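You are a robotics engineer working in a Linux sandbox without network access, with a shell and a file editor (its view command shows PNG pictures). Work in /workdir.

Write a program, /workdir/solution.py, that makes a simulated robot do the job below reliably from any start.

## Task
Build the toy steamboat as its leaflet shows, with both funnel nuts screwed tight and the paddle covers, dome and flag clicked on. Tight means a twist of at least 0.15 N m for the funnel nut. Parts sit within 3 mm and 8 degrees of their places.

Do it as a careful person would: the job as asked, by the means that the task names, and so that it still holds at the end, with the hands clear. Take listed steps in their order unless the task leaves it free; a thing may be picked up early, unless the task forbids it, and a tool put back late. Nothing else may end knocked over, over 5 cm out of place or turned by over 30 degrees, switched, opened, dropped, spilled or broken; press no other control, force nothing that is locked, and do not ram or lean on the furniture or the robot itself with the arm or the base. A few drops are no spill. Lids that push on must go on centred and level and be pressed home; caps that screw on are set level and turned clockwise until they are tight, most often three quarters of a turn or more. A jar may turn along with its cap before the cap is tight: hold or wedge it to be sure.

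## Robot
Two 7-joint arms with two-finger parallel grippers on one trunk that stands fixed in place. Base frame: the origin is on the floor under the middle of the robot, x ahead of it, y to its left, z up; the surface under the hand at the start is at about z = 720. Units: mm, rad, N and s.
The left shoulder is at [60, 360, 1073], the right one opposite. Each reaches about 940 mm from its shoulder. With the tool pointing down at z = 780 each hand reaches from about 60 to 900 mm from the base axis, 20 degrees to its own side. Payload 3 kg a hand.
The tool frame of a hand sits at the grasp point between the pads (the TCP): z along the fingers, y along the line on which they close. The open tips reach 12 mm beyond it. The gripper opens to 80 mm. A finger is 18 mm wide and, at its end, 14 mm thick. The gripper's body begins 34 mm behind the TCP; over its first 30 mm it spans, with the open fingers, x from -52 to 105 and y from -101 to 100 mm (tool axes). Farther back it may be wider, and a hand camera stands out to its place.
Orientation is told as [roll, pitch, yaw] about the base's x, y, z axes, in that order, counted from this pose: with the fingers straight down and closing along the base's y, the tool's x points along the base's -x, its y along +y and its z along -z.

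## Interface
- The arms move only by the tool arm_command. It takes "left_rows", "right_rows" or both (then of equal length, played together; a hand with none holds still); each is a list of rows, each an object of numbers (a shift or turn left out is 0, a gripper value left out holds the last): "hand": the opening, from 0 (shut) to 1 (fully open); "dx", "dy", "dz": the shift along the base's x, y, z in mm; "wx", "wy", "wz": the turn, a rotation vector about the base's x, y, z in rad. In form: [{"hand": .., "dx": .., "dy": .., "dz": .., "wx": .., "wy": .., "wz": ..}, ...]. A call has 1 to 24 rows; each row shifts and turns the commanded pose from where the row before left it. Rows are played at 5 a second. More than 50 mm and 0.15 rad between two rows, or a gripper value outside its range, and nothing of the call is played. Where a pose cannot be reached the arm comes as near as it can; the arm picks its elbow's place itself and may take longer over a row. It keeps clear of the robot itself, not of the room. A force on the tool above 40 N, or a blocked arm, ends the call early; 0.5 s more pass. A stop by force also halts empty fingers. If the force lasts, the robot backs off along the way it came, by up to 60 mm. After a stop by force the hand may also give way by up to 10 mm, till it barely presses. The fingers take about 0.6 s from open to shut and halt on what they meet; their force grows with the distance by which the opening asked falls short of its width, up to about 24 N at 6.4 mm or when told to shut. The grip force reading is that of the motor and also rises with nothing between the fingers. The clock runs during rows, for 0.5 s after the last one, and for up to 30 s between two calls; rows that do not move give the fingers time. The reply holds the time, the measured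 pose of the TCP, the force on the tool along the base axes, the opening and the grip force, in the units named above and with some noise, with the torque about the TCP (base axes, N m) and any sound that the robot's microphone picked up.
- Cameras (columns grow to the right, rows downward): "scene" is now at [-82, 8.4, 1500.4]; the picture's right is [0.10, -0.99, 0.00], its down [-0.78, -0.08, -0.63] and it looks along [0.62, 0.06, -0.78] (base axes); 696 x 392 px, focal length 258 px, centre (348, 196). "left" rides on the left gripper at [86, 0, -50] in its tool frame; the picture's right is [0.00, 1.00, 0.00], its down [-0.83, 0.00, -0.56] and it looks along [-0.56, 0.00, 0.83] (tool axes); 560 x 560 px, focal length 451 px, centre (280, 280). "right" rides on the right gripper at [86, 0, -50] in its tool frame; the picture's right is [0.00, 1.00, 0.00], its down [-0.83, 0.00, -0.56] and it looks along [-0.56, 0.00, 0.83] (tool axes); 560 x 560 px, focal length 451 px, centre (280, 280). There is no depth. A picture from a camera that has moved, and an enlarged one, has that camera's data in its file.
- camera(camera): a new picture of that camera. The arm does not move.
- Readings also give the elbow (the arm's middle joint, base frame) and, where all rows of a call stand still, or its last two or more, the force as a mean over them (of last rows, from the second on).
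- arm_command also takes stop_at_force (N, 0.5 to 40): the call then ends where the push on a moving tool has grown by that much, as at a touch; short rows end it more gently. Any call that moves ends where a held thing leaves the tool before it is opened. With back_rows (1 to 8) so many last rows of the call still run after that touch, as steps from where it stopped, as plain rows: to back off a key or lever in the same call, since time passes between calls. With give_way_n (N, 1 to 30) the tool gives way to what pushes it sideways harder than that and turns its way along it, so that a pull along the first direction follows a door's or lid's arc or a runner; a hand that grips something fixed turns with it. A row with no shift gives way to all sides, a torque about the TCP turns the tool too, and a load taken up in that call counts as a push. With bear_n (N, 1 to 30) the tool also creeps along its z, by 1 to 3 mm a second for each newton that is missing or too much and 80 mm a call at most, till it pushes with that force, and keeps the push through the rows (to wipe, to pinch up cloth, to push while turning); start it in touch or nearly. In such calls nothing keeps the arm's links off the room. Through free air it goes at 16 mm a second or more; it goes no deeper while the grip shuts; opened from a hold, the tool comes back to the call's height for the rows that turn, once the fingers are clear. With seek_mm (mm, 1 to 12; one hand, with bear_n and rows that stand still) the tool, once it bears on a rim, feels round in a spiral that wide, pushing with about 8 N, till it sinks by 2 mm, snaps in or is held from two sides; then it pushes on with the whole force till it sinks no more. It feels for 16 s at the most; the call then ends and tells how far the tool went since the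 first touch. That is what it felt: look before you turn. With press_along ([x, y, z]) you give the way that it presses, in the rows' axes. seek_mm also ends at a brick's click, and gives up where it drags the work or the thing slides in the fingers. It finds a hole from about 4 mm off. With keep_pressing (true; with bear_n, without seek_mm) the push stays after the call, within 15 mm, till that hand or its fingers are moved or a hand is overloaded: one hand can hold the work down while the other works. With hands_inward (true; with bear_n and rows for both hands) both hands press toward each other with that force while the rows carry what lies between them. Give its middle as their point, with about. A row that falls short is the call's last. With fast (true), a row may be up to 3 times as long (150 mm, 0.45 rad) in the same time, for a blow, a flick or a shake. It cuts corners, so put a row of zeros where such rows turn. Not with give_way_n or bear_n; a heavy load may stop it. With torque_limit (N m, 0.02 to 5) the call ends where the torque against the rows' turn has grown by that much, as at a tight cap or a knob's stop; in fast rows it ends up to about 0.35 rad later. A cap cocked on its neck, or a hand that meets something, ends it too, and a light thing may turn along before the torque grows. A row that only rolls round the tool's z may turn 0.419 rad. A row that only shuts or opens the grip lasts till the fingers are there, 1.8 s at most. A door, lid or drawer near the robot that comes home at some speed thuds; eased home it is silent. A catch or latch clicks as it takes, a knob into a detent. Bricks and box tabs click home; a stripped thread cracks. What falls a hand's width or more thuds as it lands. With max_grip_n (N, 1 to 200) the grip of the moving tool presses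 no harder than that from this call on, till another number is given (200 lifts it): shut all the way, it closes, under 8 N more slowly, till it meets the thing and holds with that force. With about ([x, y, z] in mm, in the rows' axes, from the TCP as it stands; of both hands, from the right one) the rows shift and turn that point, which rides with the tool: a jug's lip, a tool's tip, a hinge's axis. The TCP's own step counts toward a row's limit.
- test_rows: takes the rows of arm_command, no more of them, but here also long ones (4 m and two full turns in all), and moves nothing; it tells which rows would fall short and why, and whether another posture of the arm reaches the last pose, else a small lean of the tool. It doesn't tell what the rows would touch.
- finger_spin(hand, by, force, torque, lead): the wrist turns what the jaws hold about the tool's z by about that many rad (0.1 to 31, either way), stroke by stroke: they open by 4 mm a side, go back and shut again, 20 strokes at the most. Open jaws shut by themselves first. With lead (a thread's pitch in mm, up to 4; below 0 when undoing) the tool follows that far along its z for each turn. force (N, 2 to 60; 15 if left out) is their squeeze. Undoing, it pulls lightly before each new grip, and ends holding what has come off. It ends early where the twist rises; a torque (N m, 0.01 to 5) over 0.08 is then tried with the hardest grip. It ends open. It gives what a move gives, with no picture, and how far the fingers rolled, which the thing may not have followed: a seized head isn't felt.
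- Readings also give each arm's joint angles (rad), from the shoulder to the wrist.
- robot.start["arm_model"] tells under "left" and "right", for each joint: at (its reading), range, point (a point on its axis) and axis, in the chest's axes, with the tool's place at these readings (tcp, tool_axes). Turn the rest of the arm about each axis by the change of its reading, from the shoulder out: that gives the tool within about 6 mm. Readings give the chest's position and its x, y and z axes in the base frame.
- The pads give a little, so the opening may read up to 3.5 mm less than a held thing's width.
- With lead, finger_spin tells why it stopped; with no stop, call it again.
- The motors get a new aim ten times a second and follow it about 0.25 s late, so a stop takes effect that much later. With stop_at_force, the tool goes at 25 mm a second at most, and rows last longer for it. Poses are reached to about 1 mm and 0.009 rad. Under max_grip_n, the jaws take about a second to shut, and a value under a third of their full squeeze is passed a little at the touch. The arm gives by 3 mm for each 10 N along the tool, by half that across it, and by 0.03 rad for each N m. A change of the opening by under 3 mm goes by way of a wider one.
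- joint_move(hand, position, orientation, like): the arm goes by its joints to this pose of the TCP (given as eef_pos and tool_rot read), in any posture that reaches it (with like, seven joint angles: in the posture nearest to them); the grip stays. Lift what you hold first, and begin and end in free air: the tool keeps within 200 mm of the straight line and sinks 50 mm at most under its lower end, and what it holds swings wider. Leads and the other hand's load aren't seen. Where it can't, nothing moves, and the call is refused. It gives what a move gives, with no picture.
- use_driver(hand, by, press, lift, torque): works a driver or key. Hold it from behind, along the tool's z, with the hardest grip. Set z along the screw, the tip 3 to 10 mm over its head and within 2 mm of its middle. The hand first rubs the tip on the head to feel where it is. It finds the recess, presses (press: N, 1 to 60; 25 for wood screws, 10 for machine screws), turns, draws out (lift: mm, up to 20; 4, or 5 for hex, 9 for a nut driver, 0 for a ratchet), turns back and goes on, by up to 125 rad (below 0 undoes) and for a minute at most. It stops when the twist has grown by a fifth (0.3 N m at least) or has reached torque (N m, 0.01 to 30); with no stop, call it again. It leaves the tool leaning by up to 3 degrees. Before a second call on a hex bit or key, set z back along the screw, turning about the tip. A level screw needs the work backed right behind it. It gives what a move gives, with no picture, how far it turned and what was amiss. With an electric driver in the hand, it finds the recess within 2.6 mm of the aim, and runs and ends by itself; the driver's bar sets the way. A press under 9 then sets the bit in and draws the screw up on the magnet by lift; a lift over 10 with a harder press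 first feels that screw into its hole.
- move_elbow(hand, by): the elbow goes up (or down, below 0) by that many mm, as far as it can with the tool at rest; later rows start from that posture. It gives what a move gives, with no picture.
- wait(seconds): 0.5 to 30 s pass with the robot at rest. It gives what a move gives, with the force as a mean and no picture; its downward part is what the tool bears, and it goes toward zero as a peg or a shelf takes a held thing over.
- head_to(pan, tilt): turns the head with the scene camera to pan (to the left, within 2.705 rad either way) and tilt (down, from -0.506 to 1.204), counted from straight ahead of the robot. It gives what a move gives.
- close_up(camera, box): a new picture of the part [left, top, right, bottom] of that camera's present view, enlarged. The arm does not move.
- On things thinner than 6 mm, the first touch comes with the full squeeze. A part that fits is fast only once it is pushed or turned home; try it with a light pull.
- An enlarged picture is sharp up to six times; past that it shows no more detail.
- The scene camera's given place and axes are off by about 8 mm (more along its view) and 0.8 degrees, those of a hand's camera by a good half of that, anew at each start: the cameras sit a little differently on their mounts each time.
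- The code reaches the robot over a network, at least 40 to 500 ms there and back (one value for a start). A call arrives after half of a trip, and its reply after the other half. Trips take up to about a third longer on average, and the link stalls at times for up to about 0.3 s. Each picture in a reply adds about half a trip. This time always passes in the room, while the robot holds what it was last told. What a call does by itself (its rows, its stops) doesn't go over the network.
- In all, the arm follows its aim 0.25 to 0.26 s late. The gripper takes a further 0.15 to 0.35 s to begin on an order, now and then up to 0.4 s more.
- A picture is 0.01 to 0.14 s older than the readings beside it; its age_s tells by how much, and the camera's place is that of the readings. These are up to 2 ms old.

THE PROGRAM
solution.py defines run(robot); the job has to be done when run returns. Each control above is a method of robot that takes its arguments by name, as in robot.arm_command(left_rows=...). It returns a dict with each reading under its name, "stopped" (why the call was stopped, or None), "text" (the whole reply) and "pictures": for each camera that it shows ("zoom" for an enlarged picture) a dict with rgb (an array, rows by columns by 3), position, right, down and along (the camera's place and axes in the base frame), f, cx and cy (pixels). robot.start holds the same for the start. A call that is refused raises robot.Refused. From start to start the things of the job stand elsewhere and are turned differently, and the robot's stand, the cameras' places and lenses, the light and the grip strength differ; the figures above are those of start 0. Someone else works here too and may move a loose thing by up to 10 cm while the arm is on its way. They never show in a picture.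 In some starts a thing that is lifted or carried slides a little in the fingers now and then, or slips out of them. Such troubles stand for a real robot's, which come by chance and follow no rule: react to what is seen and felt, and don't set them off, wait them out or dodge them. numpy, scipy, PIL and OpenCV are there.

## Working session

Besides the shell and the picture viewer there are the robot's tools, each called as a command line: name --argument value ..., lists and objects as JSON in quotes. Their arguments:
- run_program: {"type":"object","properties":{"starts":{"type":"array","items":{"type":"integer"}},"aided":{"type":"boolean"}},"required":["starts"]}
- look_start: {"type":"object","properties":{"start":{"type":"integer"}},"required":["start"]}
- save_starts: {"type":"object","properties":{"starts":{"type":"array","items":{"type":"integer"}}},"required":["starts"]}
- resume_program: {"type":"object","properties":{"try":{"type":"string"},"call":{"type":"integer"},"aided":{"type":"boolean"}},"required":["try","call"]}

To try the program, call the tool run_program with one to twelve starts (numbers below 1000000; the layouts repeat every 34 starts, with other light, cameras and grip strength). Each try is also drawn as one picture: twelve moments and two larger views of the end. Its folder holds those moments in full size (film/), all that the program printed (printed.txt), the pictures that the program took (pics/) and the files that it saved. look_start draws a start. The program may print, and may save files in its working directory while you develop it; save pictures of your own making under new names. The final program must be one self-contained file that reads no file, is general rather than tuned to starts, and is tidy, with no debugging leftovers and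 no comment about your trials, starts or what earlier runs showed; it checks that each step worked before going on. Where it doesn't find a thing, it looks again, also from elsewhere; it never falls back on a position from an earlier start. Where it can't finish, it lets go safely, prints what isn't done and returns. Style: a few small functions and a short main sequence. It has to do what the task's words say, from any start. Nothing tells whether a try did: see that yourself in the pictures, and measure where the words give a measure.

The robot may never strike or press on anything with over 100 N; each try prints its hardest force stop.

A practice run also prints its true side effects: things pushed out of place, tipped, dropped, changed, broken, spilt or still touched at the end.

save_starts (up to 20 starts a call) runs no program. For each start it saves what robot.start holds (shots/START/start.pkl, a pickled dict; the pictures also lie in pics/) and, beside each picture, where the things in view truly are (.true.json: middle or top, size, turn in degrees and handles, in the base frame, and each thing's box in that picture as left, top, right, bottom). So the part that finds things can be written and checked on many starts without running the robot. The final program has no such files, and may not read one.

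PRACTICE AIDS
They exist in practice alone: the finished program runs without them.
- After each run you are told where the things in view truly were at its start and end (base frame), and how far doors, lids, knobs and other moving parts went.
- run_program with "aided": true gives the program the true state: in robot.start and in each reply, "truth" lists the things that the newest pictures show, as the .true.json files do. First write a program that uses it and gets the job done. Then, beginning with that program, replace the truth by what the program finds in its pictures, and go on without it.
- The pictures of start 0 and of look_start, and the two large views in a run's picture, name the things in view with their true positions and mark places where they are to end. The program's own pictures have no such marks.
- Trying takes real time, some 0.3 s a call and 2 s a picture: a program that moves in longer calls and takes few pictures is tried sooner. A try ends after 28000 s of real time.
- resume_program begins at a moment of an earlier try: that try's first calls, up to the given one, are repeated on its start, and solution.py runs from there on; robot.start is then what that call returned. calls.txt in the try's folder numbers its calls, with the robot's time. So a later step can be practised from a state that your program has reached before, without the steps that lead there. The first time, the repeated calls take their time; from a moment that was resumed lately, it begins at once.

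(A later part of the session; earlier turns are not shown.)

```bash
cd /workdir && cat src/a_geom.py src/b_kit.py src/c_see.py
```

```text
"""Builds the toy steamboat.

Every part has a small mesh model that is fitted to the edges and colours of the pictures. All places are told in
the hull's frame (x to the bow, z up, origin on the deck in the ballast ring), to which each camera is calibrated.
The hand's frame has its origin at the TCP, z toward the wrist, y along the jaws and the camera on its -x side.
"""
from copy import copy
from dataclasses import dataclass
from functools import cache, cached_property
from itertools import cycle, product

import cv2
import numpy as np
from numpy.linalg import inv, norm
from scipy.spatial import cKDTree
from scipy.spatial.transform import Rotation

# ---------------------------------------------------------------- poses and meshes

UP = np.array([0.0, 0.0, 1.0])


def pose(p=(0, 0, 0), R=np.eye(3)):
    T = np.eye(4)
    T[:3, :3], T[:3, 3] = R, p
    return T


def shift(x=0, y=0, z=0):
    return pose((x, y, z))


def turn(axis, degrees):
    return pose(R=Rotation.from_euler(axis, degrees, degrees=True).as_matrix())


def nudge(step):
    """The pose of a shift and a rotation vector."""
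    return pose(step[:3], Rotation.from_rotvec(step[3:]).as_matrix())


def step_of(T):
    return np.r_[T[:3, 3], Rotation.from_matrix(T[:3, :3]).as_rotvec()]


def apart(A, B):
    """The distance of two poses, a degree counting as a mm."""
    return norm(step_of(inv(A) @ B) * [1, 1, 1, 57, 57, 57])


def apply(T, points):
    return np.asarray(points, float) @ T[:3, :3].T + T[:3, 3]


def unit(v):
    return v / (norm(v, axis=-1, keepdims=True) + 1e-12)


def angle(a, b):
    return np.degrees(np.arccos(np.clip(a @ b, -1, 1)))


def lean_of(T):
    """The rotation vector that takes the vertical to the pose's z."""
    return unit(np.array([-T[1, 2], T[0, 2], 0])) * np.arccos(np.clip(T[2, 2], -1, 1))


def about(point, T):
    """The move T, made about a point instead of the origin."""
    return pose(point) @ T @ pose(-point)


def loft(rings, paints):
    """Triangles, and their paints, between successive closed rings of points."""
    paints = [paints] * len(rings) if isinstance(paints, str) else paints
    faces, colours = [], []
    for a, b, paint in zip(rings, rings[1:], paints):
        a2, b2 = np.roll(a, -1, 0), np.roll(b, -1, 0)
        faces += [np.stack([a, a2, b2], 1), np.stack([a, b2, b], 1)]
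        colours += [paint] * 2 * len(a)
    return np.concatenate(faces), np.array(colours)


def lathe(profile, paints, x=0, y=0, sides=24):
    a = np.arange(sides) * 2 * np.pi / sides
    k = 2 / (1 + np.cos(np.pi / sides))
    return loft([np.c_[x + k * r * np.cos(a), y + k * r * np.sin(a), np.full(sides, z)] for r, z in profile], paints)


def post(x, y, r, z0, z1, paint, chamfer=1.0):
    return lathe([(r, z0), (r, z1 - chamfer), (r - chamfer, z1), (0, z1)], paint, x, y, 16)


def ring(x, y, outer, inner, z0, z1, paint):
    return lathe([(inner, z0), (outer, z0), (outer, z1), (inner, z1), (inner, z0)], paint, x, y)


def prism(outline, z0, z1, paints):
    outline = np.array(outline, float)
    middle = outline * 0 + outline.mean(0)
    levels = (middle, z0), (outline, z0), (outline, z1), (middle, z1)
    return loft([np.c_[corners, np.full(len(corners), z)] for corners, z in levels], paints)


def box(x0, x1, y0, y1, z0, z1, paints):
    return prism([(x0, y0), (x1, y0), (x1, y1), (x0, y1)], z0, z1, paints)


def rounded(x, y, r):
    """The outline of a rectangle with round corners."""
    corners = enumerate([(x - r, y - r), (r - x, y - r), (r - x, r - y), (x - r, r - y)])
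    return [(u + r * np.cos(a), v + r * np.sin(a)) for k, (u, v) in corners for a in (k + np.arange(4) / 3) * np.pi / 2]


def ball(centre, radii, paint, sides=18):
    a = np.linspace(0, np.pi, sides // 2 + 1)
    faces, paints = lathe(list(zip(np.sin(a), -np.cos(a))), paint, sides=sides)
    return faces * radii + centre, paints


def moved(piece, T):
    return apply(T, piece[0]), piece[1]


class Shape:
    """A painted triangle mesh."""

    def __init__(self, *pieces):
        faces, paints, edges = [], [], []
        for triangles, colours in pieces:
            solid = norm(np.cross(triangles[:, 1] - triangles[:, 0], triangles[:, 2] - triangles[:, 0]), axis=1) > 1e-6
            owner = {}
            for i, corners in enumerate(np.round(triangles[solid], 4) + 0.0, len(faces)):
                for k in range(3):
                    a, b = tuple(corners[k]), tuple(corners[k - 2])
                    if (b, a) in owner:
                        edges.append((a, b, i, owner[b, a]))
                    owner[a, b] = i
            faces += list(triangles[solid])
            paints += list(colours[solid])
        self.faces, self.paints = np.array(faces), np.array(paints)
        spans = np.cross(self.faces[:, 1] - self.faces[:, 0], self.faces[:, 2] - self.faces[:, 0])
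        self.normals, self.areas = unit(spans), norm(spans, axis=1) / 2
        self.ends, self.sides = np.array([e[:2] for e in edges]), np.array([e[2:] for e in edges])
        i, j = self.sides.T
        self.sharp = ((self.normals[i] * self.normals[j]).sum(1) < 0.75) | (self.paints[i] != self.paints[j])
        self.corners = np.unique(self.faces.reshape(-1, 3).round(3), axis=0)
        self.middle = (self.corners.min(0) + self.corners.max(0)) / 2
        self.radius = norm(self.corners - self.middle, axis=1).max()

    def spots(self, count):
        """Points spread evenly over the surface, and the faces that they lie on."""
        n = np.arange(count) + 0.5
        face = np.searchsorted(np.cumsum(self.areas), n / count * self.areas.sum())
        u, v = np.sqrt(n * 0.7548777 % 1)[:, None], (n * 0.5698403 % 1)[:, None]
        a, b, c = self.faces[face].transpose(1, 0, 2)
        return a + u * (b - a) + u * v * (c - b), face

    @cached_property
    def probes(self):
        return self.spots(160)

    @cached_property
    def cloud(self):
        """Points on the faces and along the sharp edges, some 4 mm apart."""
        edges = [np.linspace(a, b, int(norm(b - a) / 4) + 2)[1:] for a, b in self.ends[self.sharp]]
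        return np.concatenate([self.spots(int(self.areas.sum() / 25))[0], *edges])

    def facing(self, eye):
        return ((eye - self.faces[:, 0]) * self.normals).sum(1) > 0

    def hides(self, eye, points):
        """Which of the points the shape hides from the eye."""
        front = self.facing(eye)
        faces, rays = (self.faces[front] - eye).astype(np.float32), (points - eye).astype(np.float32)
        walls = np.cross(np.roll(faces, -1, 1), faces)
        i, j = np.nonzero((rays @ walls[:, 0].T >= 0) & (rays @ walls[:, 1].T >= 0) & (rays @ walls[:, 2].T >= 0))
        normals = self.normals[front][j]
        share = (faces[j, 0] * normals).sum(1) / (rays[i] * normals).sum(1)
        hidden = np.zeros(len(points), bool)
        hidden[i[(1 - share) * norm(rays[i], axis=1) > 0.8]] = True
        return hidden

    def outline(self, eye, count):
        """Points on the edges that the eye sees, and the directions of these edges."""
        a, b = self.facing(eye)[self.sides].T
        ends = self.ends[(a != b) | (self.sharp & a)]
        way = ends[:, 1] - ends[:, 0]
        length = norm(np.cross(way, unit(ends[:, 0] - eye)), axis=1) + 1e-9
        along = (np.arange(count) + 0.5) / count * length.sum()
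        k = np.searchsorted(np.cumsum(length), along)
        points = ends[k, 1] - way[k] * ((np.cumsum(length)[k] - along) / length[k])[:, None]
        seen = ~self.hides(eye, points)
        return points[seen], unit(way[k][seen])


# ---------------------------------------------------------------- the kit

ON_EDGE = turn("x", 90)
TABLE, BOARD = -44.0, -35.0
BOARD_SPAN = (-254, 325.5, -249, 92)
WHEEL_STANDS = [(-210, -128), (-210, -208)]
# Level surfaces that a part can rest on above the table: x0, x1, y0, y1, z.
FLOORS = [(*BOARD_SPAN, BOARD), (-104, 150, -50, 50, 0), (150, 185, -22, 22, 0), (-42, 42, -82, 82, 0),
          (-8, 80, -239, -195, -27)]
FLOORS += [(x - 28, x + 28, y - 9, y + 9, -29) for x, y in WHEEL_STANDS]


def hull_shape():
    half = [(-106.7, 22), (-98.6, 40), (-79.7, 50), (95.5, 50), (135, 43), (170.5, 26.8), (195, 4.9)]
    pieces = [prism([(x, -y) for x, y in half] + half[::-1], -1.5, 0, "deck"),
              ring(0, 0, 18, 14.4, 0, 5.5, "red"), ring(132, 0, 15, 11.4, 0, 5.5, "red"),
              ring(173, 0, 10, 6.6, 0, 13.6, "red"), post(-82, 0, 6.4, 0, 36, "white"), post(83, 0, 7.2, 0, 20, "white")]
    for side in (1, -1):
        walls = [(42, 50.1, 81.8, -28), (42, 50.1, 81.8, 0), (28.2, 56.7, 75.9, 0), (28.2, 56.7, 75.9, -28)]
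        rings = [np.array([(-x, a, z), (x, a, z), (x, b, z), (-x, b, z)]) * [side, side, 1] for x, a, b, z in walls]
        pieces += [loft(rings, "red"), post(29 * side, 0, 3.9, 0, 82, "white")]
        pieces += [post(x, 66 * side, 2.5, 0, 8, "red", 0.7) for x in (-36, 36)]
    return pieces


def board_shape():
    x0, x1, y0, y1 = BOARD_SPAN
    middle, x, y = np.array([x0 + x1, y0 + y1]) / 2, (x1 - x0) / 2, (y1 - y0) / 2
    pieces = [prism(rounded(x, y, 12) + middle, TABLE, BOARD, "wood"),
              prism(rounded(x - 5.5, y - 5.5, 7) + middle, BOARD - 0.5, BOARD + 0.02, "grey"),
              ring(286, 52, 10, 6.6, BOARD, -23, "wood"), post(294, -11, 3.8, BOARD, -28, "wood")]
    for (x, y), side in product(WHEEL_STANDS, (1, -1)):
        pieces.append(box(x - 28, x + 28, *sorted((y + 9.4 * side, y + 15.5 * side)), BOARD, 0.5, "wood"))
    return pieces


def cover_shape():
    def arch(radius, height, half_width, paint):
        start = np.arcsin(1 - height / radius)
        a = np.linspace(start, np.pi - start, 13)
        outline = np.c_[radius * np.cos(a), radius * (np.sin(a) - 1) + height]
        return moved(prism(outline, -half_width, half_width, paint), ON_EDGE)
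    ears = [ring(x, 0, 6.7, 2.9, 0, 5.5, "white") for x in (-36, 36)]
    return Shape(arch(30.2, 23.6, 15.5, "white"), arch(30.22, 23.62, 13.1, "white"), *ears)


def slab_shape(x, y, corner, height, paint):
    """A slab with a hole for each stud."""
    holes = [lathe([(0, -0.02), (4.7, -0.02), (4.7, height + 0.02), (0, height + 0.02)], "black", u, 0, 16)
             for u in (-29, 29)]
    return Shape(prism(rounded(x, y, corner), 0, height, paint), *holes)


def buoy_shape(paint):
    a = np.linspace(0, 2 * np.pi, 13) + np.pi / 12
    r, z = (np.sign(u) * abs(u) ** 0.48 for u in (np.sin(a), -np.cos(a)))
    return Shape(lathe(list(zip(12.43 + 5.17 * r, 5.5 + 5.5 * z)), paint))


def pinches(width, *heights, azimuths=(0,)):
    """Places for the middle of the pads' ends, the better ones first: y is the line of the jaws, z the way up."""
    return [(shift(z=z) @ turn("z", a), width) for z in heights for a in azimuths]


@dataclass(eq=False)
class Kind:
    """A sort of thing. It looks the same at `spins` turns about its z (0: at all), and upside down if it flips.

    Homes are the poses in which the board has holders for it.
    """
    name: str
    paint: str
    shape: Shape
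    pinches: tuple = ()
    spins: int = 0
    flips: bool = False
    homes: tuple = ()


HULL = Kind("hull", "deck", Shape(*hull_shape()), spins=1)
FIXTURES = Shape(*hull_shape(), *board_shape())
LEAFLET = Kind("leaflet", "paper", Shape(moved(box(-212, 212, 0, 2, 0, 300, "paper"), turn("x", -30))), spins=1)
CABIN = Kind("cabin", "white", slab_shape(50, 26, 2, 27.5, "white"), pinches(52, 22, 14, 25) +
             [(shift(x, 0, 23), 52) for x in (-15, 15, -30, 30)], spins=2)
ROOF = Kind("roof", "blue", slab_shape(53.75, 27.85, 5.7, 7.8, "blue"), pinches(55.7, 5.2), spins=2, flips=True,
            homes=[shift(36, -217, -27)])
HOUSE = Kind("wheelhouse", "white", Shape(lathe(
    [(0, 20), (7.8, 20), (7.8, 0), (19, 0), (19, 26), (19, 35.5), (19, 42), (6, 42), (6, 47), (5, 48), (0, 48)],
    ["white"] * 4 + ["teal"] + ["white"] * 5)), pinches(38, 30, 35, 22))
COVER = Kind("paddle cover", "white", cover_shape(), pinches(31, 9, 14, 18), spins=2)
WHEEL = Kind("paddle wheel", "green", Shape(
    *[lathe([(0, -z), (r, -z), (r, z), (0, z)], "green", sides=32) for r, z in ((24, 8), (24.02, 6.3))],
    lathe([(0, -14), (2.5, -14), (2.5, 14), (0, 14)], "steel", sides=10)),
    [(shift(y=13.5) @ inv(ON_EDGE), 16), (np.eye(4), 48)], flips=True,
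    homes=[shift(x, y, -5) @ ON_EDGE for x, y in WHEEL_STANDS])
DOME = Kind("dome", "blue", Shape(lathe(
    [(0, 7), (6.3, 7), (6.3, 0), (21, 0), (21, 10), (20.5, 10), (19.5, 12.5), (16.6, 14.7), (12, 16.5), (6.3, 17.6), (0, 18)],
    "blue", sides=32)), pinches(42, 5.8))
FUNNEL = Kind("funnel", "yellow", Shape(lathe(
    [(4.55, 0), (11.9, 0), (11.9, 12.5), (11.9, 20), (11.9, 33.3), (6, 33.3), (4.55, 31.8), (4.55, 0)],
    ["yellow", "yellow", "red"] + ["yellow"] * 4)), pinches(23.8, 20, 25, 14), flips=True)
DUCK = Kind("duck", "yellow", Shape(
    lathe([(0, 0), (10.8, 0), (10.8, 10), (0, 10)], "yellow"), ball((-1, 0, 18), (15, 12.6, 11), "yellow"),
    ball((5, 0, 33), (8.8, 8.8, 8.8), "yellow"), ball((14.3, 0, 32), (5.2, 4.7, 1.9), "orange", 10)),
    pinches(25.2, 14, 18) + [(shift(-1, 0, 17) @ turn("z", 90), 30)], spins=1)
NUT = Kind("funnel nut", "black", Shape(ring(0, 0, 14.8, 4.3, 0, 14, "black")), pinches(29.6, 6.5), flips=True)
BUOYS = [Kind(paint + " lifebuoy", paint, buoy_shape(paint), pinches(35.2, 5.5), flips=True)
         for paint in ("orange", "white", "purple")]
FLAG = Kind("flag", "red", Shape(
    lathe([(0, 12), (4.1, 12), (4.1, 0), (7.9, 0), (7.9, 20), (4.7, 23), (0, 23)], "red", sides=16),
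    moved(prism([(-31.7, 12.3), (-6, 3.2), (-6, 21)], -0.75, 0.75, "red"), ON_EDGE)),
    pinches(15.8, 8, 14, azimuths=(0, 20, -20)) + [(shift(-11.9, 0, 12) @ turn("z", 90), 39.6)], spins=1)
MAST = Kind("mast", "brown", Shape(lathe(
    [(0, 0), (5.85, 0), (5.85, 66), (3.8, 66), (3.8, 77), (2.8, 78), (0, 78)], "brown", sides=16)),
    pinches(11.7, 48, 56, 60), homes=[shift(286, 52, BOARD)])
BALLAST = Kind("ballast", "steel", Shape(lathe([(0, 0), (13.5, 0), (13.5, 21.1), (12.6, 22), (0, 22)], "steel")),
               pinches(27, 20.5, 12), flips=True)
# The plainest things come first, so that they are not taken for later ones.
SEARCH_ORDER = [CABIN, ROOF, HOUSE, COVER, WHEEL, DOME, FUNNEL, DUCK, NUT, MAST, *BUOYS, FLAG, BALLAST]


@dataclass(eq=False)
class Seat:
    """Where a part belongs. It meets its mate `lead` mm higher, and may be let go up to `slide` mm higher."""
    kind: Kind
    T: np.ndarray
    lead: float
    slide: float = 0
    fastening: str = ""


# In the leaflet's order.
SEATS = [Seat(BALLAST, shift(), 5.5, slide=12),
         *[Seat(WHEEL, shift(0, y, -5.8) @ ON_EDGE, 30) for y in (66, -66)],
         *[Seat(COVER, shift(0, y), 19, fastening="click") for y in (66, -66)],
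         Seat(CABIN, shift(), 82, slide=20),
         Seat(ROOF, shift(z=27.5), 54.5, slide=10),
         *[Seat(FUNNEL, shift(x, 0, 35.3), 46.7, slide=10) for x in (-29, 29)],
         *[Seat(NUT, shift(x, 0, 68.6), 13.4, fastening="screw") for x in (-29, 29)],
         Seat(HOUSE, shift(83), 20, slide=8),
< truncated lines 337-428 >
        return (inv(T) @ self.T)[:3, 3]

    def pixel(self, points):
        q = apply(inv(self.T), points)
        return q[..., :2] / np.maximum(q[..., 2:], 1) * self.f + self.centre

    def ground(self, pixels, z):
        """Where the rays of these pixels meet the level z."""
        rays = np.insert((np.asarray(pixels) - self.centre) / self.f, 2, 1, axis=-1) @ self.T[:3, :3].T
        return self.eye() + rays * (z - self.eye()[2]) / np.minimum(rays[..., 2:], -1e-3)

    def scale(self, points):
        """Pixels to the mm."""
        return self.f / np.maximum(apply(inv(self.T), points)[..., 2], 10)

    def margin(self, point):
        pixel = self.pixel(point)
        return np.minimum(pixel, self.size - pixel).min()

    def sees(self, points):
        pixels = self.pixel(points)
        seen = ((pixels > 2) & (pixels < self.size - 3)).all(1)
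        for shape, T in self.blockers:
            rays, middle = unit(points - self.eye()), apply(T, shape.middle) - self.eye()
            near = seen & (norm(np.cross(rays, middle), axis=1) < shape.radius)
            if near.any():
                seen[near] = ~shape.hides(self.eye(T), apply(inv(T), points[near]))
        return seen

    def outline(self, shape, T, count):
        """The shape's edge points that this view shows, their pixels and the directions across them."""
        points, ways = shape.outline(self.eye(T), count)
        seen = self.sees(apply(T, points))
        points, ways = points[seen], ways[seen]
        pixels = self.pixel(apply(T, points))
        return points, pixels, unit(self.pixel(apply(T, points + 0.1 * ways)) - pixels)[:, ::-1] * [1, -1]

    def jacobian(self, T, points, across):
        """Pixel shifts across the edges for small moves of a thing in its own frame, and along the camera's axes."""
        M = inv(self.T) @ T
        seen = apply(M, points)
        push = np.c_[across, -(across * seen[:, :2]).sum(1) / seen[:, 2]] * self.f / seen[:, 2:]
        own = push @ M[:3, :3]
        return np.c_[own, np.cross(points, own)], push, seen

    @cached_property
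    def slopes(self):
        image = cv2.GaussianBlur(np.sqrt(self.rgb.astype(np.float32) * 255), (0, 0), 1.2)
        return [cv2.Sobel(image, -1, 1 - k, k, scale=0.15) for k in (0, 1)]

    @cached_property
    def colours(self):
        image = cv2.GaussianBlur(self.rgb, (0, 0), 0.8) * (self.camera.tint / 255).astype(np.float32)
        return cv2.split(cv2.cvtColor(image, cv2.COLOR_RGB2HSV))

    def likeness(self, paint):
        """How like the paint each pixel is, from 0 to 1."""
        if paint not in self.maps:
            (h, s, v), (hue, spread, s0, s1, v0, v1) = self.colours, PAINTS[paint]
            misses = [(abs((h - hue + 180) % 360 - 180) - spread) / 4, (s0 - s) / 0.08, (s - s1) / 0.08,
                      (v0 - v) / 0.08, (v - v1) / 0.08]
            self.maps[paint] = np.clip(1 - np.max(misses, 0), 0, 1)
        return self.maps[paint]

    def unexplained(self):
        """A mask of the pixels that show no blocker, but for the floors among them."""
        mask = np.ones(self.size[::-1], np.uint8)
        for shape, T in self.blockers:
            faces = apply(T, shape.faces)
            pixels = np.round(self.pixel(faces)).astype(np.int32)
            for i in np.argsort(faces[:, :, 2].min(1)):
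                cv2.fillConvexPoly(mask, pixels[i], int(shape.paints[i] in ("grey", "deck")))
        return cv2.erode(mask, np.ones((7, 7)))

    def contrast(self, pixels, across):
        """How strong the picture's edges are across these directions, and how clean (0 to 1)."""
        gx, gy = (sample(slope, pixels) for slope in self.slopes)
        nx, ny = across[..., :1].astype(np.float32), across[..., 1:].astype(np.float32)
        power = norm(gx * nx + gy * ny, axis=-1)
        clean = np.maximum(power - 1.5 * norm(gx * ny - gy * nx, axis=-1), 0) ** 2
        return power, clean / (clean + 4)

    def evidence(self, J, points, pixels, across, reach):
        """For each edge point, in mm: its row of J, the offsets of the best picture edges, their strengths, a pixel."""
        size = 1 / self.scale(points)[:, None]
        if not len(points):
            return J, np.zeros((0, 4)), np.zeros((0, 4)), size
        steps = np.arange(-(span := int(max(2.5 * reach / np.median(size), 2)) + 2), span + 1)
        power, clean = self.contrast(pixels[:, None] + steps[:, None] * across[:, None], across[:, None])
        a, b, c = power[:, :-2], power[:, 1:-1], power[:, 2:]
        strength = clean[:, 1:-1] * ((b > a) & (b >= c))
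        offset = steps[1:-1] + np.clip((c - a) / (2 * (2 * b - a - c) + 1e-6), -1, 1)
        best = np.argsort(-strength, 1)[:, :4]
        return J * size, np.take_along_axis(offset, best, 1) * size, np.take_along_axis(strength, best, 1), size


def align(rows, reach, drift, sigma):
    """The step that lays edge points on the picture edges near them, and the share of them that then agree.

    The parameters are held to where they began (drift is how far they have come) by their standard deviations.
    """
    J, offset, strength, size = (np.concatenate(column) for column in zip(*rows))
    step = np.zeros(len(drift))
    if len(J) < 10:
        return step, 0.0
    hold = (np.median(size) / sigma) ** 2 * len(J) / 50
    for width in np.geomspace(reach, reach / 2.5, 6):
        gap = offset - (J @ step)[:, None]
        near = strength * np.exp(-0.5 * (gap / np.maximum(width, 0.7 * size)) ** 2)
        total = near.sum(1) + 1e-9
        weight, gap = total / (total + 0.25), (near * gap).sum(1) / total
        step += np.linalg.solve((J.T * weight) @ J + np.diag(hold), J.T @ (weight * gap) - hold * (drift + step))
    return step, weight.mean()


def fit(views, shape, T, reaches, sigma, pivot=None):
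    """Moves a shape from pose T on to the pictures' edges; returns the share of edges that agree, and its pose.

    Sigma tells how freely it shifts along and turns about the axes of a pivot. By default these are the hull's
    axes at the shape's middle.
    """
    start, pivot = T, pose(shape.middle, T[:3, :3].T) if pivot is None else pivot
    for reach in reaches:
        rows = []
        for view in views:
            points, pixels, across = view.outline(shape, T, 200)
            J = view.jacobian(T @ pivot, apply(inv(pivot), points), across)[0]
            rows.append(view.evidence(J, apply(T, points), pixels, across, reach))
        step, support = align(rows, reach, step_of(inv(start @ pivot) @ T @ pivot), np.array(sigma))
        T = T @ pivot @ nudge(step) @ inv(pivot)
    return support, T


def pin_down(views, shape, T):
    """Fits a shape to near views from two sides. What is nearly level is taken for level, if that fits as well."""
    support, T = fit(views, shape, T, (4, 2.5, 1.5, 0.8, 0.5), (4, 4, 4, 0.15, 0.15, 0.15))
    lean = lean_of(T)
    spare = (norm(lean) + np.pi / 4) % (np.pi / 2) - np.pi / 4
    if abs(spare) < 0.2:
        level = about(apply(T, shape.middle), nudge(np.r_[0, 0, 0, -spare * unit(lean)])) @ T
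        flat, level = fit(views, shape, level, (1.5, 0.8, 0.5), (3, 3, 3, 1e-4, 1e-4, 0.15))
        if flat > support - 0.03:
            return flat, level
    return support, T


def score(view, kind, T, shifts=np.zeros((1, 2))):
    """How well the picture shows the thing at pose T, for each of some shifts in pixels."""
    shape, eye = kind.shape, view.eye(T)
    points, faces = shape.probes
    normals, paints = shape.normals[faces], shape.paints[faces]
    # White and steel walls take the colour of their surroundings.
    telling = ~np.isin(paints, ("white", "steel")) | (normals @ T[2, :3] > 0.6)
    seen = telling & ((unit(eye - points) * normals).sum(1) > 0.2)
    seen[seen] = ~shape.hides(eye, points[seen])
    whole = seen.sum()
    seen[seen] = view.sees(apply(T, points[seen]))
    _, rim, across = view.outline(shape, T, 70)
    if len(rim) < 10 or seen.sum() < max(3, 0.3 * whole):
        return np.zeros(len(shifts))
    inside = view.pixel(apply(T, points)) + shifts[:, None]
    colour = sum(sample(view.likeness(paint), inside[:, seen & (paints == paint)]).sum(1)
                 for paint in set(paints[seen])) / seen.sum()
    corners, ways = view.pixel(apply(T, shape.corners)), np.c_[np.cos(np.arange(19) / 3), np.sin(np.arange(19) / 3)]
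    halo = corners[(corners @ ways.T).argmax(0)] + ways * 3 * view.scale(T[:3, 3])
    edges = view.contrast(rim + shifts[:, None], across)[1].mean(1)
    spill = 1 - edges if kind.paint == "steel" else sample(view.likeness(kind.paint), halo + shifts[:, None]).mean(1)
    return colour * (1 - spill) * (0.3 + edges) / 1.3 * (seen.sum() / whole) ** 0.25


def seeds(view, kind):
    """Unexplained patches of the kind's paint and size, as (strength, view, pixel)."""
    patch = view.likeness(kind.paint) * view.unexplained()
    if kind.paint == "steel":
        odd = cv2.absdiff(view.rgb, cv2.medianBlur(view.rgb, 75)) * view.camera.tint
        patch = patch * np.clip(odd.max(2) / 20 - 0.6, 0, 1)
    size = 0.17 * np.sqrt(kind.shape.areas.sum()) * view.scale(view.ground(view.size / 2, BOARD))
    k = min(1, 3 / size)
    small = cv2.resize(patch, None, fx=k, fy=k, interpolation=cv2.INTER_AREA)
    blob = cv2.GaussianBlur(small, (0, 0), size * k) - cv2.GaussianBlur(small, (0, 0), 2 * size * k)
    rows, columns = np.nonzero((blob == cv2.dilate(blob, np.ones((7, 7)))) & (blob > 0.02))
    pixels = (np.c_[columns, rows] + 0.5) / k - 0.5
    on_table = (abs(view.ground(pixels, BOARD)[:, :2] - [30, 20]) < [540, 315]).all(1)
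    margin = np.minimum(np.minimum(pixels, view.size - pixels).min(1) / (4 * size), 1)
    return [(s, view, p) for s, p in zip((blob[rows, columns] * margin)[on_table], pixels[on_table])]


def attitudes(kind):
    """The ways that a loose part may lie: first the level ones, then leaning, on its side and upside down."""
    spins = range(0, 360 // kind.spins, 30) if kind.spins else [0]
    rolls = range(0, 360 // kind.spins, 45) if kind.spins else [0]
    others = [turn("zxz", (roll, 25, way)) for roll in rolls for way in range(0, 360, 90)]
    others += [turn("zxz", (roll, 90, way)) for roll in rolls for way in range(0, 360 >> kind.flips, 30)]
    others += [turn("xz", (180, spin)) for spin in spins if not kind.flips]
    return [turn("z", spin) for spin in spins], others


def rest(view, shape, attitude, pixel):
    """The pose of a shape that stands on the floor with its middle at the pixel."""
    R = attitude[:3, :3]
    corners = (shape.corners - shape.middle) @ R.T
    foot = corners[corners[:, 2] < corners[:, 2].min() + 3].mean(0)
    for level in sorted({TABLE, *(floor[4] for floor in FLOORS)}, reverse=True):
        middle = view.ground(pixel, level - corners[:, 2].min())
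        if floor_under((middle + foot)[None])[0] >= level:
            return pose(middle - R @ shape.middle, R)


def recognise(view, kind, poses, loose=(1, 1, 1, 1, 1, 1)):
    """Slides the poses over the picture and fits the best of them; returns the best score and pose."""
    shape, found, bare = kind.shape, [], copy(view)
    bare.blockers = []
    for T in poses:
        middle = apply(T, shape.middle)
        shifts = np.array(list(product(np.linspace(-0.6, 0.6, 11), repeat=2))) * shape.radius * view.scale(middle)
        scores = score(bare, kind, T, shifts)
        place = view.ground(view.pixel(middle) + shifts[scores.argmax()], middle[2])
        found.append((scores.max(), pose(place - middle) @ T))
    found.sort(key=lambda f: -f[0])
    reaches, fitted = np.geomspace(shape.radius / 7, 0.6, 5), [(0, poses[0])]
    for first, T in found[:4]:
        if first > max(0.1, 0.7 * found[0][0]):
            support, T = fit([view], shape, T, reaches, np.repeat([min(shape.radius / 4, 30), 0.25], 3) * loose)
            fitted.append((score(view, kind, T)[0] * np.sqrt(support), T))
    return max(fitted, key=lambda f: f[0])


def identify(view, kind, pixel):
    """The score and the pose of the part that best explains the picture round a pixel."""
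    shape = kind.shape
    level, others = ([rest(view, shape, A, pixel) for A in group] for group in attitudes(kind))
    best, T = recognise(view, kind, level, LEVEL)
    if best < SURE + 0.15:
        other, U = recognise(view, kind, others)
        if other * (0.75 if U[2, 2] < -0.5 else 0.93) > best:
            best, T = other, U
    # The floor tells the distance better than the size does.
    return best, rest(view, shape, T, view.pixel(apply(T, shape.middle)))


def search(views, kind, count):
    """The likeliest places of so many parts of this kind in the views, as (score, pose)."""
    shape, tried, found = kind.shape, [], []
    for home in kind.homes:
        view = max(views, key=lambda v: v.margin(apply(home, shape.middle)))
        _, T = fit([view], shape, home, (3, 2, 1.2), (1, 1, 0.5, 0.03, 0.03, 0.03))
        found.append((score(view, kind, T)[0] * 1.3, T))
    patches = sorted((seed for view in views for seed in seeds(view, kind)), key=lambda seed: -seed[0])
    for strength, view, pixel in patches:
        place = view.ground(pixel, BOARD + 10)
        sure = [apply(T, shape.middle) for s, T in found if s > SURE]
        if len(sure) >= count or len(tried) == 8 or strength < patches[0][0] / 8:
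            break
        if all(norm(place - p) > 12 for p in tried) and all(norm(place - p) > shape.radius for p in sure):
            tried.append(place)
            found.append(identify(view, kind, pixel))
    kept = []
    for s, T in sorted(found, key=lambda f: -f[0]):
        if s > LIKELY and all(norm(apply(T, shape.middle) - apply(U, shape.middle)) > 0.7 * shape.radius for _, U in kept):
            kept.append((s, T))
    return kept[:count]


def locate(views, kind, T):
    """The pose of a part in near views from two sides, at about T or elsewhere in them; None if it isn't there."""
    def guesses():
        yield [T, recognise(view, kind, [T], LEVEL)[1]]
        yield [U for v in views for _, U in search([v], kind, 1)]

    view, found = views[-1], []
    for poses in guesses():
        for support, U in (pin_down(views, kind.shape, guess) for guess in poses):
            found.append((support + min(max(score(v, kind, U)[0] for v in views), 0.6) / 2, U))
        best, U = max(found, key=lambda f: f[0])
        if best > 0.72:
            break
    return U if best > 0.5 else None


def grasp_seen(view, kind, hand, grasp):
    """The hand's pose in the frame of the part that it holds, which may have slid since it was `grasp`."""
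    def fitted(slip):
        return fit([view], kind.shape, hand @ slip @ inv(grasp), (2, 1.2, 0.8, 0.5, 0.3), freedom, grasp)

    freedom = (2, 0.3, 2, 0.01, 0.03, 0.05 if kind.spins == 1 else 0.01)
    support, T = fitted(np.eye(4))
    slips = [shift(z=-mm) @ turn("y", a) for mm, a in product((0, 3, 6), (0, 10, -10))][1:]
    best, U = max(map(fitted, slips), key=lambda f: f[0])
    return inv(U if best > support + 0.05 else T) @ hand
```

```bash
cd /workdir && tail -25 src/b_kit.py; sed -n 1,75p src/c_see.py; cat src/d_arm.py src/e_plan.py
```

```text
         Seat(ROOF, shift(z=27.5), 54.5, slide=10),
         *[Seat(FUNNEL, shift(x, 0, 35.3), 46.7, slide=10) for x in (-29, 29)],
         *[Seat(NUT, shift(x, 0, 68.6), 13.4, fastening="screw") for x in (-29, 29)],
         Seat(HOUSE, shift(83), 20, slide=8),
         Seat(DUCK, shift(132), 5.5),
         Seat(MAST, shift(173), 13.6),
         Seat(DOME, shift(83, 0, 42), 6, fastening="click"),
         Seat(FLAG, shift(173, 0, 66), 12, fastening="click"),
         *[Seat(buoy, shift(-82, 0, 11 * k), 36 - 11 * k, slide=28 - 11 * k) for k, buoy in enumerate(BUOYS)]]

# Hue and its spread in degrees, then the ranges of saturation and of brightness.
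PAINTS = dict(yellow=(42, 7, 0.62, 1, 0.25, 2), orange=(22, 6, 0.62, 1, 0.3, 2), brown=(23, 6, 0.52, 0.8, 0.12, 0.52),
              red=(2, 13, 0.48, 1, 0.12, 2), green=(135, 30, 0.3, 1, 0.05, 2), blue=(220, 10, 0.3, 1, 0.15, 2),
              teal=(200, 12, 0.2, 1, 0.15, 2), purple=(282, 22, 0.28, 1, 0.1, 2), black=(0, 180, 0, 0.45, 0, 0.39),
              white=(0, 180, 0, 0.17, 0.72, 2), paper=(0, 180, 0, 0.2, 0.6, 2), steel=(0, 180, 0, 0.2, 0.25, 2),
              deck=(38, 9, 0.22, 0.42, 0.72, 2))


def floor_under(points):
    z = np.full(len(points), TABLE)
    for x0, x1, y0, y1, level in FLOORS:
        z[(points[:, 0] > x0) & (points[:, 0] < x1) & (points[:, 1] > y0) & (points[:, 1] < y1)] = level
    return z


# ---------------------------------------------------------------- seeing

SURE, LIKELY = 0.52, 0.25  # scores of a sighting
LEVEL = (1, 1, 1, 0.05, 0.05, 1)  # the freedoms of a thing that keeps its lean


class Camera:
    """One camera, with the corrections that make its pictures agree with the hull."""

    def __init__(self, robot, name, frame):
        self.robot, self.name = robot, name
        self.frame, self.mount, self.lens, self.tint = frame, np.eye(4), 1.0, np.ones(3)
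        self.offset = np.zeros(3)  # from the place that a picture tells to the one that the arm's reading gives

    def look(self):
        return View(self, self.robot.camera(camera=self.name)["pictures"][self.name])

    def close_up(self, view, points):
        """An enlarged picture of the part of the view that holds these points."""
        pixels = np.clip(view.pixel(points), 0, view.size)
        corners = [float(u) for u in (*pixels.min(0), *pixels.max(0))]
        return View(self, self.robot.close_up(camera=self.name, box=corners)["pictures"]["zoom"])

    def calibrate(self, views, shape, reaches):
        """Fits the hull's place, the camera's mount and its lens; returns the share of edges that agree."""
        sigma = np.r_[[50] * 3, [0.2] * 3, [6] * 3, [0.012] * 3, 0.004]
        for reach in reaches:
            rows = []
            for view in views:
                points, pixels, across = view.outline(shape, np.eye(4), 700)
                own, push, seen = view.jacobian(np.eye(4), points, across)
                J = np.c_[own, -push, -np.cross(seen, push), ((pixels - view.centre) * across).sum(1)]
                rows.append(view.evidence(J, points, pixels, across, reach))
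            step, support = align(rows, reach, np.r_[np.zeros(6), step_of(self.mount), self.lens - 1], sigma)
            self.frame, self.mount = self.frame @ nudge(step[:6]), self.mount @ nudge(step[6:12])
            self.lens *= 1 + step[12]
        return support

    def balance(self, views):
        """Sets the white balance and the gain by the grey board."""
        grid = np.array(list(product(range(-230, 310, 15), range(-230, 80, 15), [BOARD])))
        grid = grid[floor_under(grid) == BOARD]
        colour = np.median(np.concatenate([sample(v.rgb, v.pixel(grid[v.sees(grid)])) for v in views]), 0)
        self.tint = 135 / colour


def sample(image, pixels):
    """The image's values at these pixels, and zero outside of it."""
    values = cv2.remap(image, pixels.reshape(-1, pixels.shape[-2], 2).astype(np.float32), None, cv2.INTER_LINEAR)
    return values.reshape(pixels.shape[:-1] + image.shape[2:])


class View:
    """A picture; blockers are the shapes, with their poses, that may hide things in it."""

    def __init__(self, camera, picture):
        axes = np.array([picture["right"], picture["down"], picture["along"]]).T
        self.camera, self.told = camera, pose(picture["position"], Rotation.from_matrix(axes).as_matrix())
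        self.told_f, self.centre = picture["f"], np.array([picture["cx"], picture["cy"]]) - 0.5
        self.rgb, self.size = picture["rgb"], np.array(picture["rgb"].shape[1::-1])
        self.blockers, self.maps = [], {}

    @property
    def T(self):
        return inv(self.camera.frame) @ pose(self.camera.offset) @ self.told @ self.camera.mount

    @property
    def f(self):
        return self.told_f * self.camera.lens

    def eye(self, T=np.eye(4)):
        return (inv(T) @ self.T)[:3, 3]

    def pixel(self, points):
        q = apply(inv(self.T), points)
# ---------------------------------------------------------------- the arms

class Trouble(Exception):
    """A step has not worked."""


FINGER = Shape(box(-9.5, 9.5, 0, 14, -12.5, 5, "hand"), box(-10.5, 10.5, 0, 25, 5, 35, "hand"))
CAMERA_IN_HAND = shift(-86, 0, 50) @ turn("y", -34.2)  # its -z is the line of sight
ROOM = 5  # by how much the open jaws are wider than a part, at least
GIVE = 0.5  # mm by which the hand yields to a newton


def hand_pose(reply, side):
    return pose(reply[side + "_eef_pos"], Rotation.from_euler("xyz", reply[side + "_tool_rot"]).as_matrix())


class Arm:
    """One arm with its hand and camera. Poses are those of the hand, in the hull's frame."""

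    def __init__(self, robot, side, frame):
        self.robot, self.side, self.sign = robot, side, 1 if side == "left" else -1
        self.camera, self.shoulder = Camera(robot, side, frame), np.array([60, 360 * self.sign, 1073])
        self.sight, self.refused, self.heard = 1.0, [], ""
        self.note(robot.start)

    def note(self, reply):
        """Takes in the readings. They, and the aim that the motors were last given, are in the base frame."""
        self.reading, self.opening = hand_pose(reply, self.side), reply[self.side + "_opening"]
        force = np.array(reply[self.side + "_force"])
        self.pressing = norm(force) > 3.5
        self.aim = pose(-GIVE * force * self.pressing) @ self.reading
        self.heard += reply.get("heard") or ""
        return reply["stopped"]

    @property
    def T(self):
        return inv(self.camera.frame) @ self.reading

    @property
    def parking(self):
        return inv(self.camera.frame) @ shift(380, 600 * self.sign, 1080) @ turn("z", -20 * self.sign)

    def fingers(self, width=0):
        return [(FINGER, self.T @ turn("z", a) @ shift(y=max(self.opening, width) / 2)) for a in (0, 180)]

    def yaw(self, T):
        """For a pose in the base frame: the yaw in the middle of the wrist's range, and the twist from there."""
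        x, y, _ = T[:3, 3] + 200 * T[:3, 2] - self.shoulder
        middle = np.arctan2(y, x) - self.sign * np.pi / 4
        return middle, (np.arctan2(T[1, 0] - T[0, 1], T[0, 0] + T[1, 1]) - middle + np.pi) % (2 * np.pi) - np.pi

    def strain(self, T):
        """How awkward a pose is for this arm; infinite where it is out of reach."""
        lean = angle(UP, T[:3, 2])
        if lean > 66 or abs(T[2, 1]) > 0.45 or any(norm((T - U) * [40, 40, 40, 1]) < 12 for U in self.refused):
            return np.inf
        T = self.camera.frame @ T
        twist, change = abs(np.degrees(self.yaw(T)[1])), angle(T[:3, 0], self.reading[:3, 0])
        way = self.shoulder - apply(T, 207 * UP)
        reach = norm(way - 88 * unit(way - T[:3, 2] * (way @ T[:3, 2])))
        if twist > 150 or not 225 < reach < 715:
            return np.inf
        return (twist / 150) ** 4 + lean / 60 + max(0, 300 - reach, reach - 620) / 50 + min(change, 20) / 80

    def path(self, poses, mm, radians):
        """The poses with steps between them, turning the way that the wrist can go."""
        stops = [np.r_[T[:3, 3], lean_of(T)[:2], sum(self.yaw(T))] for T in self.camera.frame @ poses]
        path = [poses[0]]
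        for a, b in zip(stops, stops[1:]):
            count = int(max(norm((b - a)[:3]) / mm, (norm((b - a)[3:5]) + abs(b - a)[5]) / radians)) + 1
            for p in np.linspace(a, b, count + 1)[1:]:
                path.append(inv(self.camera.frame) @ nudge(np.r_[p[:5], 0]) @ turn("z", np.degrees(p[5])))
        return path

    def rows(self, poses, mm, radians):
        path = self.camera.frame @ self.path([inv(self.camera.frame) @ self.aim, *poses], mm, radians)
        steps = [np.r_[B[:3, 3] - A[:3, 3], step_of(B @ inv(A))[3:]] for A, B in zip(path, path[1:])]
        return [dict(zip(("dx", "dy", "dz", "wx", "wy", "wz"), step.tolist())) for step in steps]

    def reaches(self, *poses):
        """Whether the arm can go through the poses; the first one that it can't reach is remembered."""
        def short(count):
            reply = self.robot.test_rows(**{self.side + "_rows": self.rows(poses[:count], 600, 1.5)})
            return self.side + " hand would fall short" in reply

        if not short(len(poses)):
            return True
        self.refused.append(next((T for count, T in enumerate(poses, 1) if short(count)), poses[-1]))
        return False

    def command(self, rows, goal=None, **options):
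        """Plays rows that lead to a goal; returns why they were stopped, if they were."""
        for k in range(0, len(rows), 24):
            if stopped := self.note(self.robot.arm_command(**{self.side + "_rows": rows[k:k + 24]}, **options)):
                return stopped
        # A single arrival is off by chance; only a part of its error is worth making up for.
        if goal is not None and (self.pressing or apart(goal, self.T) < 3):
            self.aim = self.camera.frame @ goal @ nudge(0.35 * step_of(inv(goal) @ self.T) * (not self.pressing))

    def move(self, *poses, opening=None):
        rows = self.rows(poses, 45, 0.14)
        if opening is not None:
            rows[0]["hand"] = min(opening / 80, 1)
        stopped = self.command(rows + [{}], poses[-1])
        if stopped or apart(self.T, poses[-1]) > 8:
            raise Trouble(f"the {self.side} arm did not arrive: {stopped or 'it fell short'}")

    def ease(self):
        """Stops pressing."""
        if self.pressing:
            self.command(self.rows([self.T], 4, 0.05) + [{}], self.T)

    def feel(self, T, force, mm=4):
        """Goes gently to a pose, or till it touches something; returns whether it did."""
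        touched = bool(self.command(self.rows([T], mm, 0.05), T, stop_at_force=force)) or self.pressing
        self.ease()
        return touched

    def centre(self, T):
        """Goes gently to a pose, and tries again while it is off sideways; returns whether it touched something."""
        for _ in range(5):
            if self.feel(T, 5):
                return True
            if norm((self.T - T)[:2, 3]) < 0.55:
                break
        return False

    def seek(self):
        """Feels round for the hole under what the hand holds."""
        self.command([{}] * 3, bear_n=8, seek_mm=3, press_along=[0, 0, -1])
        self.ease()

    def grip(self, opening):
        self.command([{"hand": min(opening / 80, 1)}, {}, {}], inv(self.camera.frame) @ self.aim)

    def screw(self):
        """Turns what the jaws hold clockwise for a while; returns whether it has come tight."""
        stopped = self.note(self.robot.finger_spin(hand=self.side, by=25, force=20, torque=0.25, lead=1.8))
        return "torque" in (stopped or "")


# ---------------------------------------------------------------- planning grasps and paths

PITCHES = (0, 12, 25, 40, 52, 64, 90, -12, -25, -40, -52, -64, -90)


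def hand_boxes(opening):
    """The half of the hand on its +y side, as the low and the high corners of boxes."""
    w = opening / 2
    boxes = np.array([(-9, w, -12, 9, w + 14, 4), (-9, w, 4, 9, w + 17, 9), (-9, w, 9, 9, w + 20.5, 15),
                      (-10, w, 15, 10, w + 25, 35), (-20, 0, 34.5, 20, 100, 105), (20, 0, 44.5, 54, 17, 105),
                      (-107, 0, 49, -73, 14, 95), (-77, 0, 69, -20, 6, 95), (-50, 0, 105, 50, 100, 300)])
    return boxes[:, :3], boxes[:, 3:]


def gap(T, opening, cloud):
    """How near the hand at pose T comes to the points, up to 20 mm."""
    low, high = hand_boxes(opening)
    points = apply(inv(T), cloud).astype(np.float32)
    points[:, 1] = abs(points[:, 1])
    points = points[((points > low.min(0) - 20) & (points < high.max(0) + 20)).all(1)][:, None]
    return norm(np.maximum(np.maximum(low - points, points - high), 0), axis=2).min(initial=20)


def near(cloud, T):
    return cloud[(norm(cloud[:, :2] - T[:2, 3], axis=1) < 190) & (cloud[:, 2] > T[2, 3] - 30)]


def clearance(points):
    """How near the points come to the floor."""
    return (points[:, 2] - floor_under(points)).min(initial=100)


def height(T, opening):
    """How near the hand at pose T comes to the floor."""
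    low, high = hand_boxes(opening)
    corners = np.concatenate([np.where(pick, low, high) for pick in product((0, 1), (0, 1), [1])])
    return clearance(apply(T, np.r_[corners, corners * [1, -1, 1]]))


@cache
def grasps(kind):
    """The hand's poses in the part's frame, as (cost, pose, width), the best first."""
    found = []
    for rank, (pinch, width) in enumerate(kind.pinches):
        for pitch, yaw in product(PITCHES, (0, 180) if kind.spins == 1 else [0]):
            grasp = pinch @ turn("z", yaw) @ turn("y", pitch) @ shift(z=8)
            if gap(grasp, width + ROOM + 2, kind.shape.cloud) > 2:
                found.append((0.3 * rank + abs(pitch) / 20, grasp, width))
    return sorted(found, key=lambda grasp: grasp[0])


def twins(kind, T):
    """The poses in which a part would look as it does at T, apart from flips."""
    if kind.spins:
        return [T @ turn("z", a) for a in range(0, 360, 360 // kind.spins)]
    x, y, _ = T[2, :3] if abs(T[2, 2]) < 0.999 else T[0, :3]
    return [T @ turn("z", np.degrees(np.arctan2(y, x)) + a) for a in range(0, 360, 15)]


def astray(kind, T, seat):
    """How far a part at pose T is from its pose in the seat, as a share of what is let pass."""
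    degrees = max(angle(T[:3, k], seat[:3, k]) for k in ((0, 2) if kind.spins else [2]))
    return max(norm(apply(T - seat, kind.shape.middle)) / 2.5, degrees / 5.5)


def best_hold(arm, grasp, width, poses, cloud, slide, limit=np.inf):
    """Of a part's poses the one where the hand has the most ease and room: (cost, part's pose, hand's rise)."""
    best, opening = (limit, None, 0), width + ROOM
    for strain, T in sorted(((arm.strain(T @ grasp), T) for T in poses), key=lambda s: s[0]):
        for rise in np.arange(slide, -1, -1) if strain + 0.15 < best[0] else ():
            hand = shift(z=rise) @ T @ grasp
            if height(hand, opening) < 1 or (room := gap(hand, opening, cloud)) < 0.7:
                break
            cost = strain + rise / 4 + 1.5 / room
            if cost < best[0] and gap(hand @ shift(z=25), opening, cloud) > 0.7:
                best = cost, T, rise
    return best if best[1] is not None else (np.inf, None, 0)


def free_spots(part, cloud):
    """The places on the board with the most room round them for a part, the nearer ones first."""
    radius = norm(part.kind.shape.corners[:, :2], axis=1).max()
    round_it = np.array(list(product((-radius, radius), (-radius, radius), [0])))
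    spots = [p for p in product(range(-220, 301, 20), range(-210, 61, 20), [BOARD])
             if (floor_under(p + round_it) == BOARD).all()]
    room = cKDTree(cloud[cloud[:, 2] > BOARD + 2, :2]).query(np.array(spots)[:, :2])[0] - radius
    order = np.argsort(norm(spots - part.T[:3, 3], axis=1) / 30 - np.minimum(room, 45))
    return [spots[k] for k in order[:4] if room[k] > 8]


def best_rest(arm, kind, grasp, width, spots, cloud, limit=np.inf):
    """Where to stand a part that is held so, as nearly as it will sit in its seat: (cost, part's pose)."""
    wanted = angle(UP, next(seat for seat in SEATS if seat.kind is kind).T[:3, 2])
    attitudes = [pose(R=(turn("y", lean) @ inv(grasp))[:3, :3]) for lean in range(-64, 65)]
    tilts = np.array([abs(angle(UP, A[:3, 2]) - wanted) for A in attitudes])
    for k in sorted(range(tilts.argmin() % 6, len(tilts), 6), key=lambda k: tilts[k]):
        corners = apply(attitudes[k], kind.shape.corners)
        standing = pose(-np.r_[corners.mean(0)[:2], corners[:, 2].min()]) @ attitudes[k]
        poses = [pose(spot) @ turn("z", a) @ standing for spot in spots for a in range(0, 360, 30)]
        cost, T, _ = best_hold(arm, grasp, width, poses, cloud, 0, limit - tilts[k] / 6)
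        if T is not None:
            return cost + tilts[k] / 6, T
    return np.inf, None


def jaws(T, width, cloud):
    """How wide to open round a part: as wide as there is room for."""
    enough = min(gap(T, width + ROOM, cloud), 4)
    return next(width + more for more in (16, 12, 8, ROOM) if gap(T, width + more, cloud) >= enough)


def viewpoint(point, distance, yaw, tilt):
    """The hand's pose that turns its camera to a point, from this far and tilted so far from straight down."""
    return pose(point) @ turn("yz", (-tilt, yaw)) @ shift(z=distance) @ inv(CAMERA_IN_HAND)


def route(arm, goal, opening, cloud, load):
    """The lowest way to the goal that keeps the hand, and the points that it carries, clear of the cloud."""
    start, tree = arm.T, cKDTree(cloud)

    def clear(T):
        carried = apply(T, load)
        return (height(T, opening) > 12 and clearance(carried) > 10 and gap(T, opening, cloud) > 12
                and np.isinf(tree.query(carried, distance_upper_bound=10)[0]).all())

    def raised(T, z):
        return shift(z=max(0, z - T[2, 3])) @ T

    for a, b in sorted(product(range(0, 301, 30), repeat=2), key=lambda z: sum(z) + max(z) / 9):
        way = [raised(start, a), raised(goal, b)]
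        if min(a - start[2, 3], b - goal[2, 3]) > -30 and all(map(clear, arm.path(way, 20, 0.15)[1:-1])):
            return way + [goal]
    return [raised(start, 300), raised(goal, 300), goal]
```

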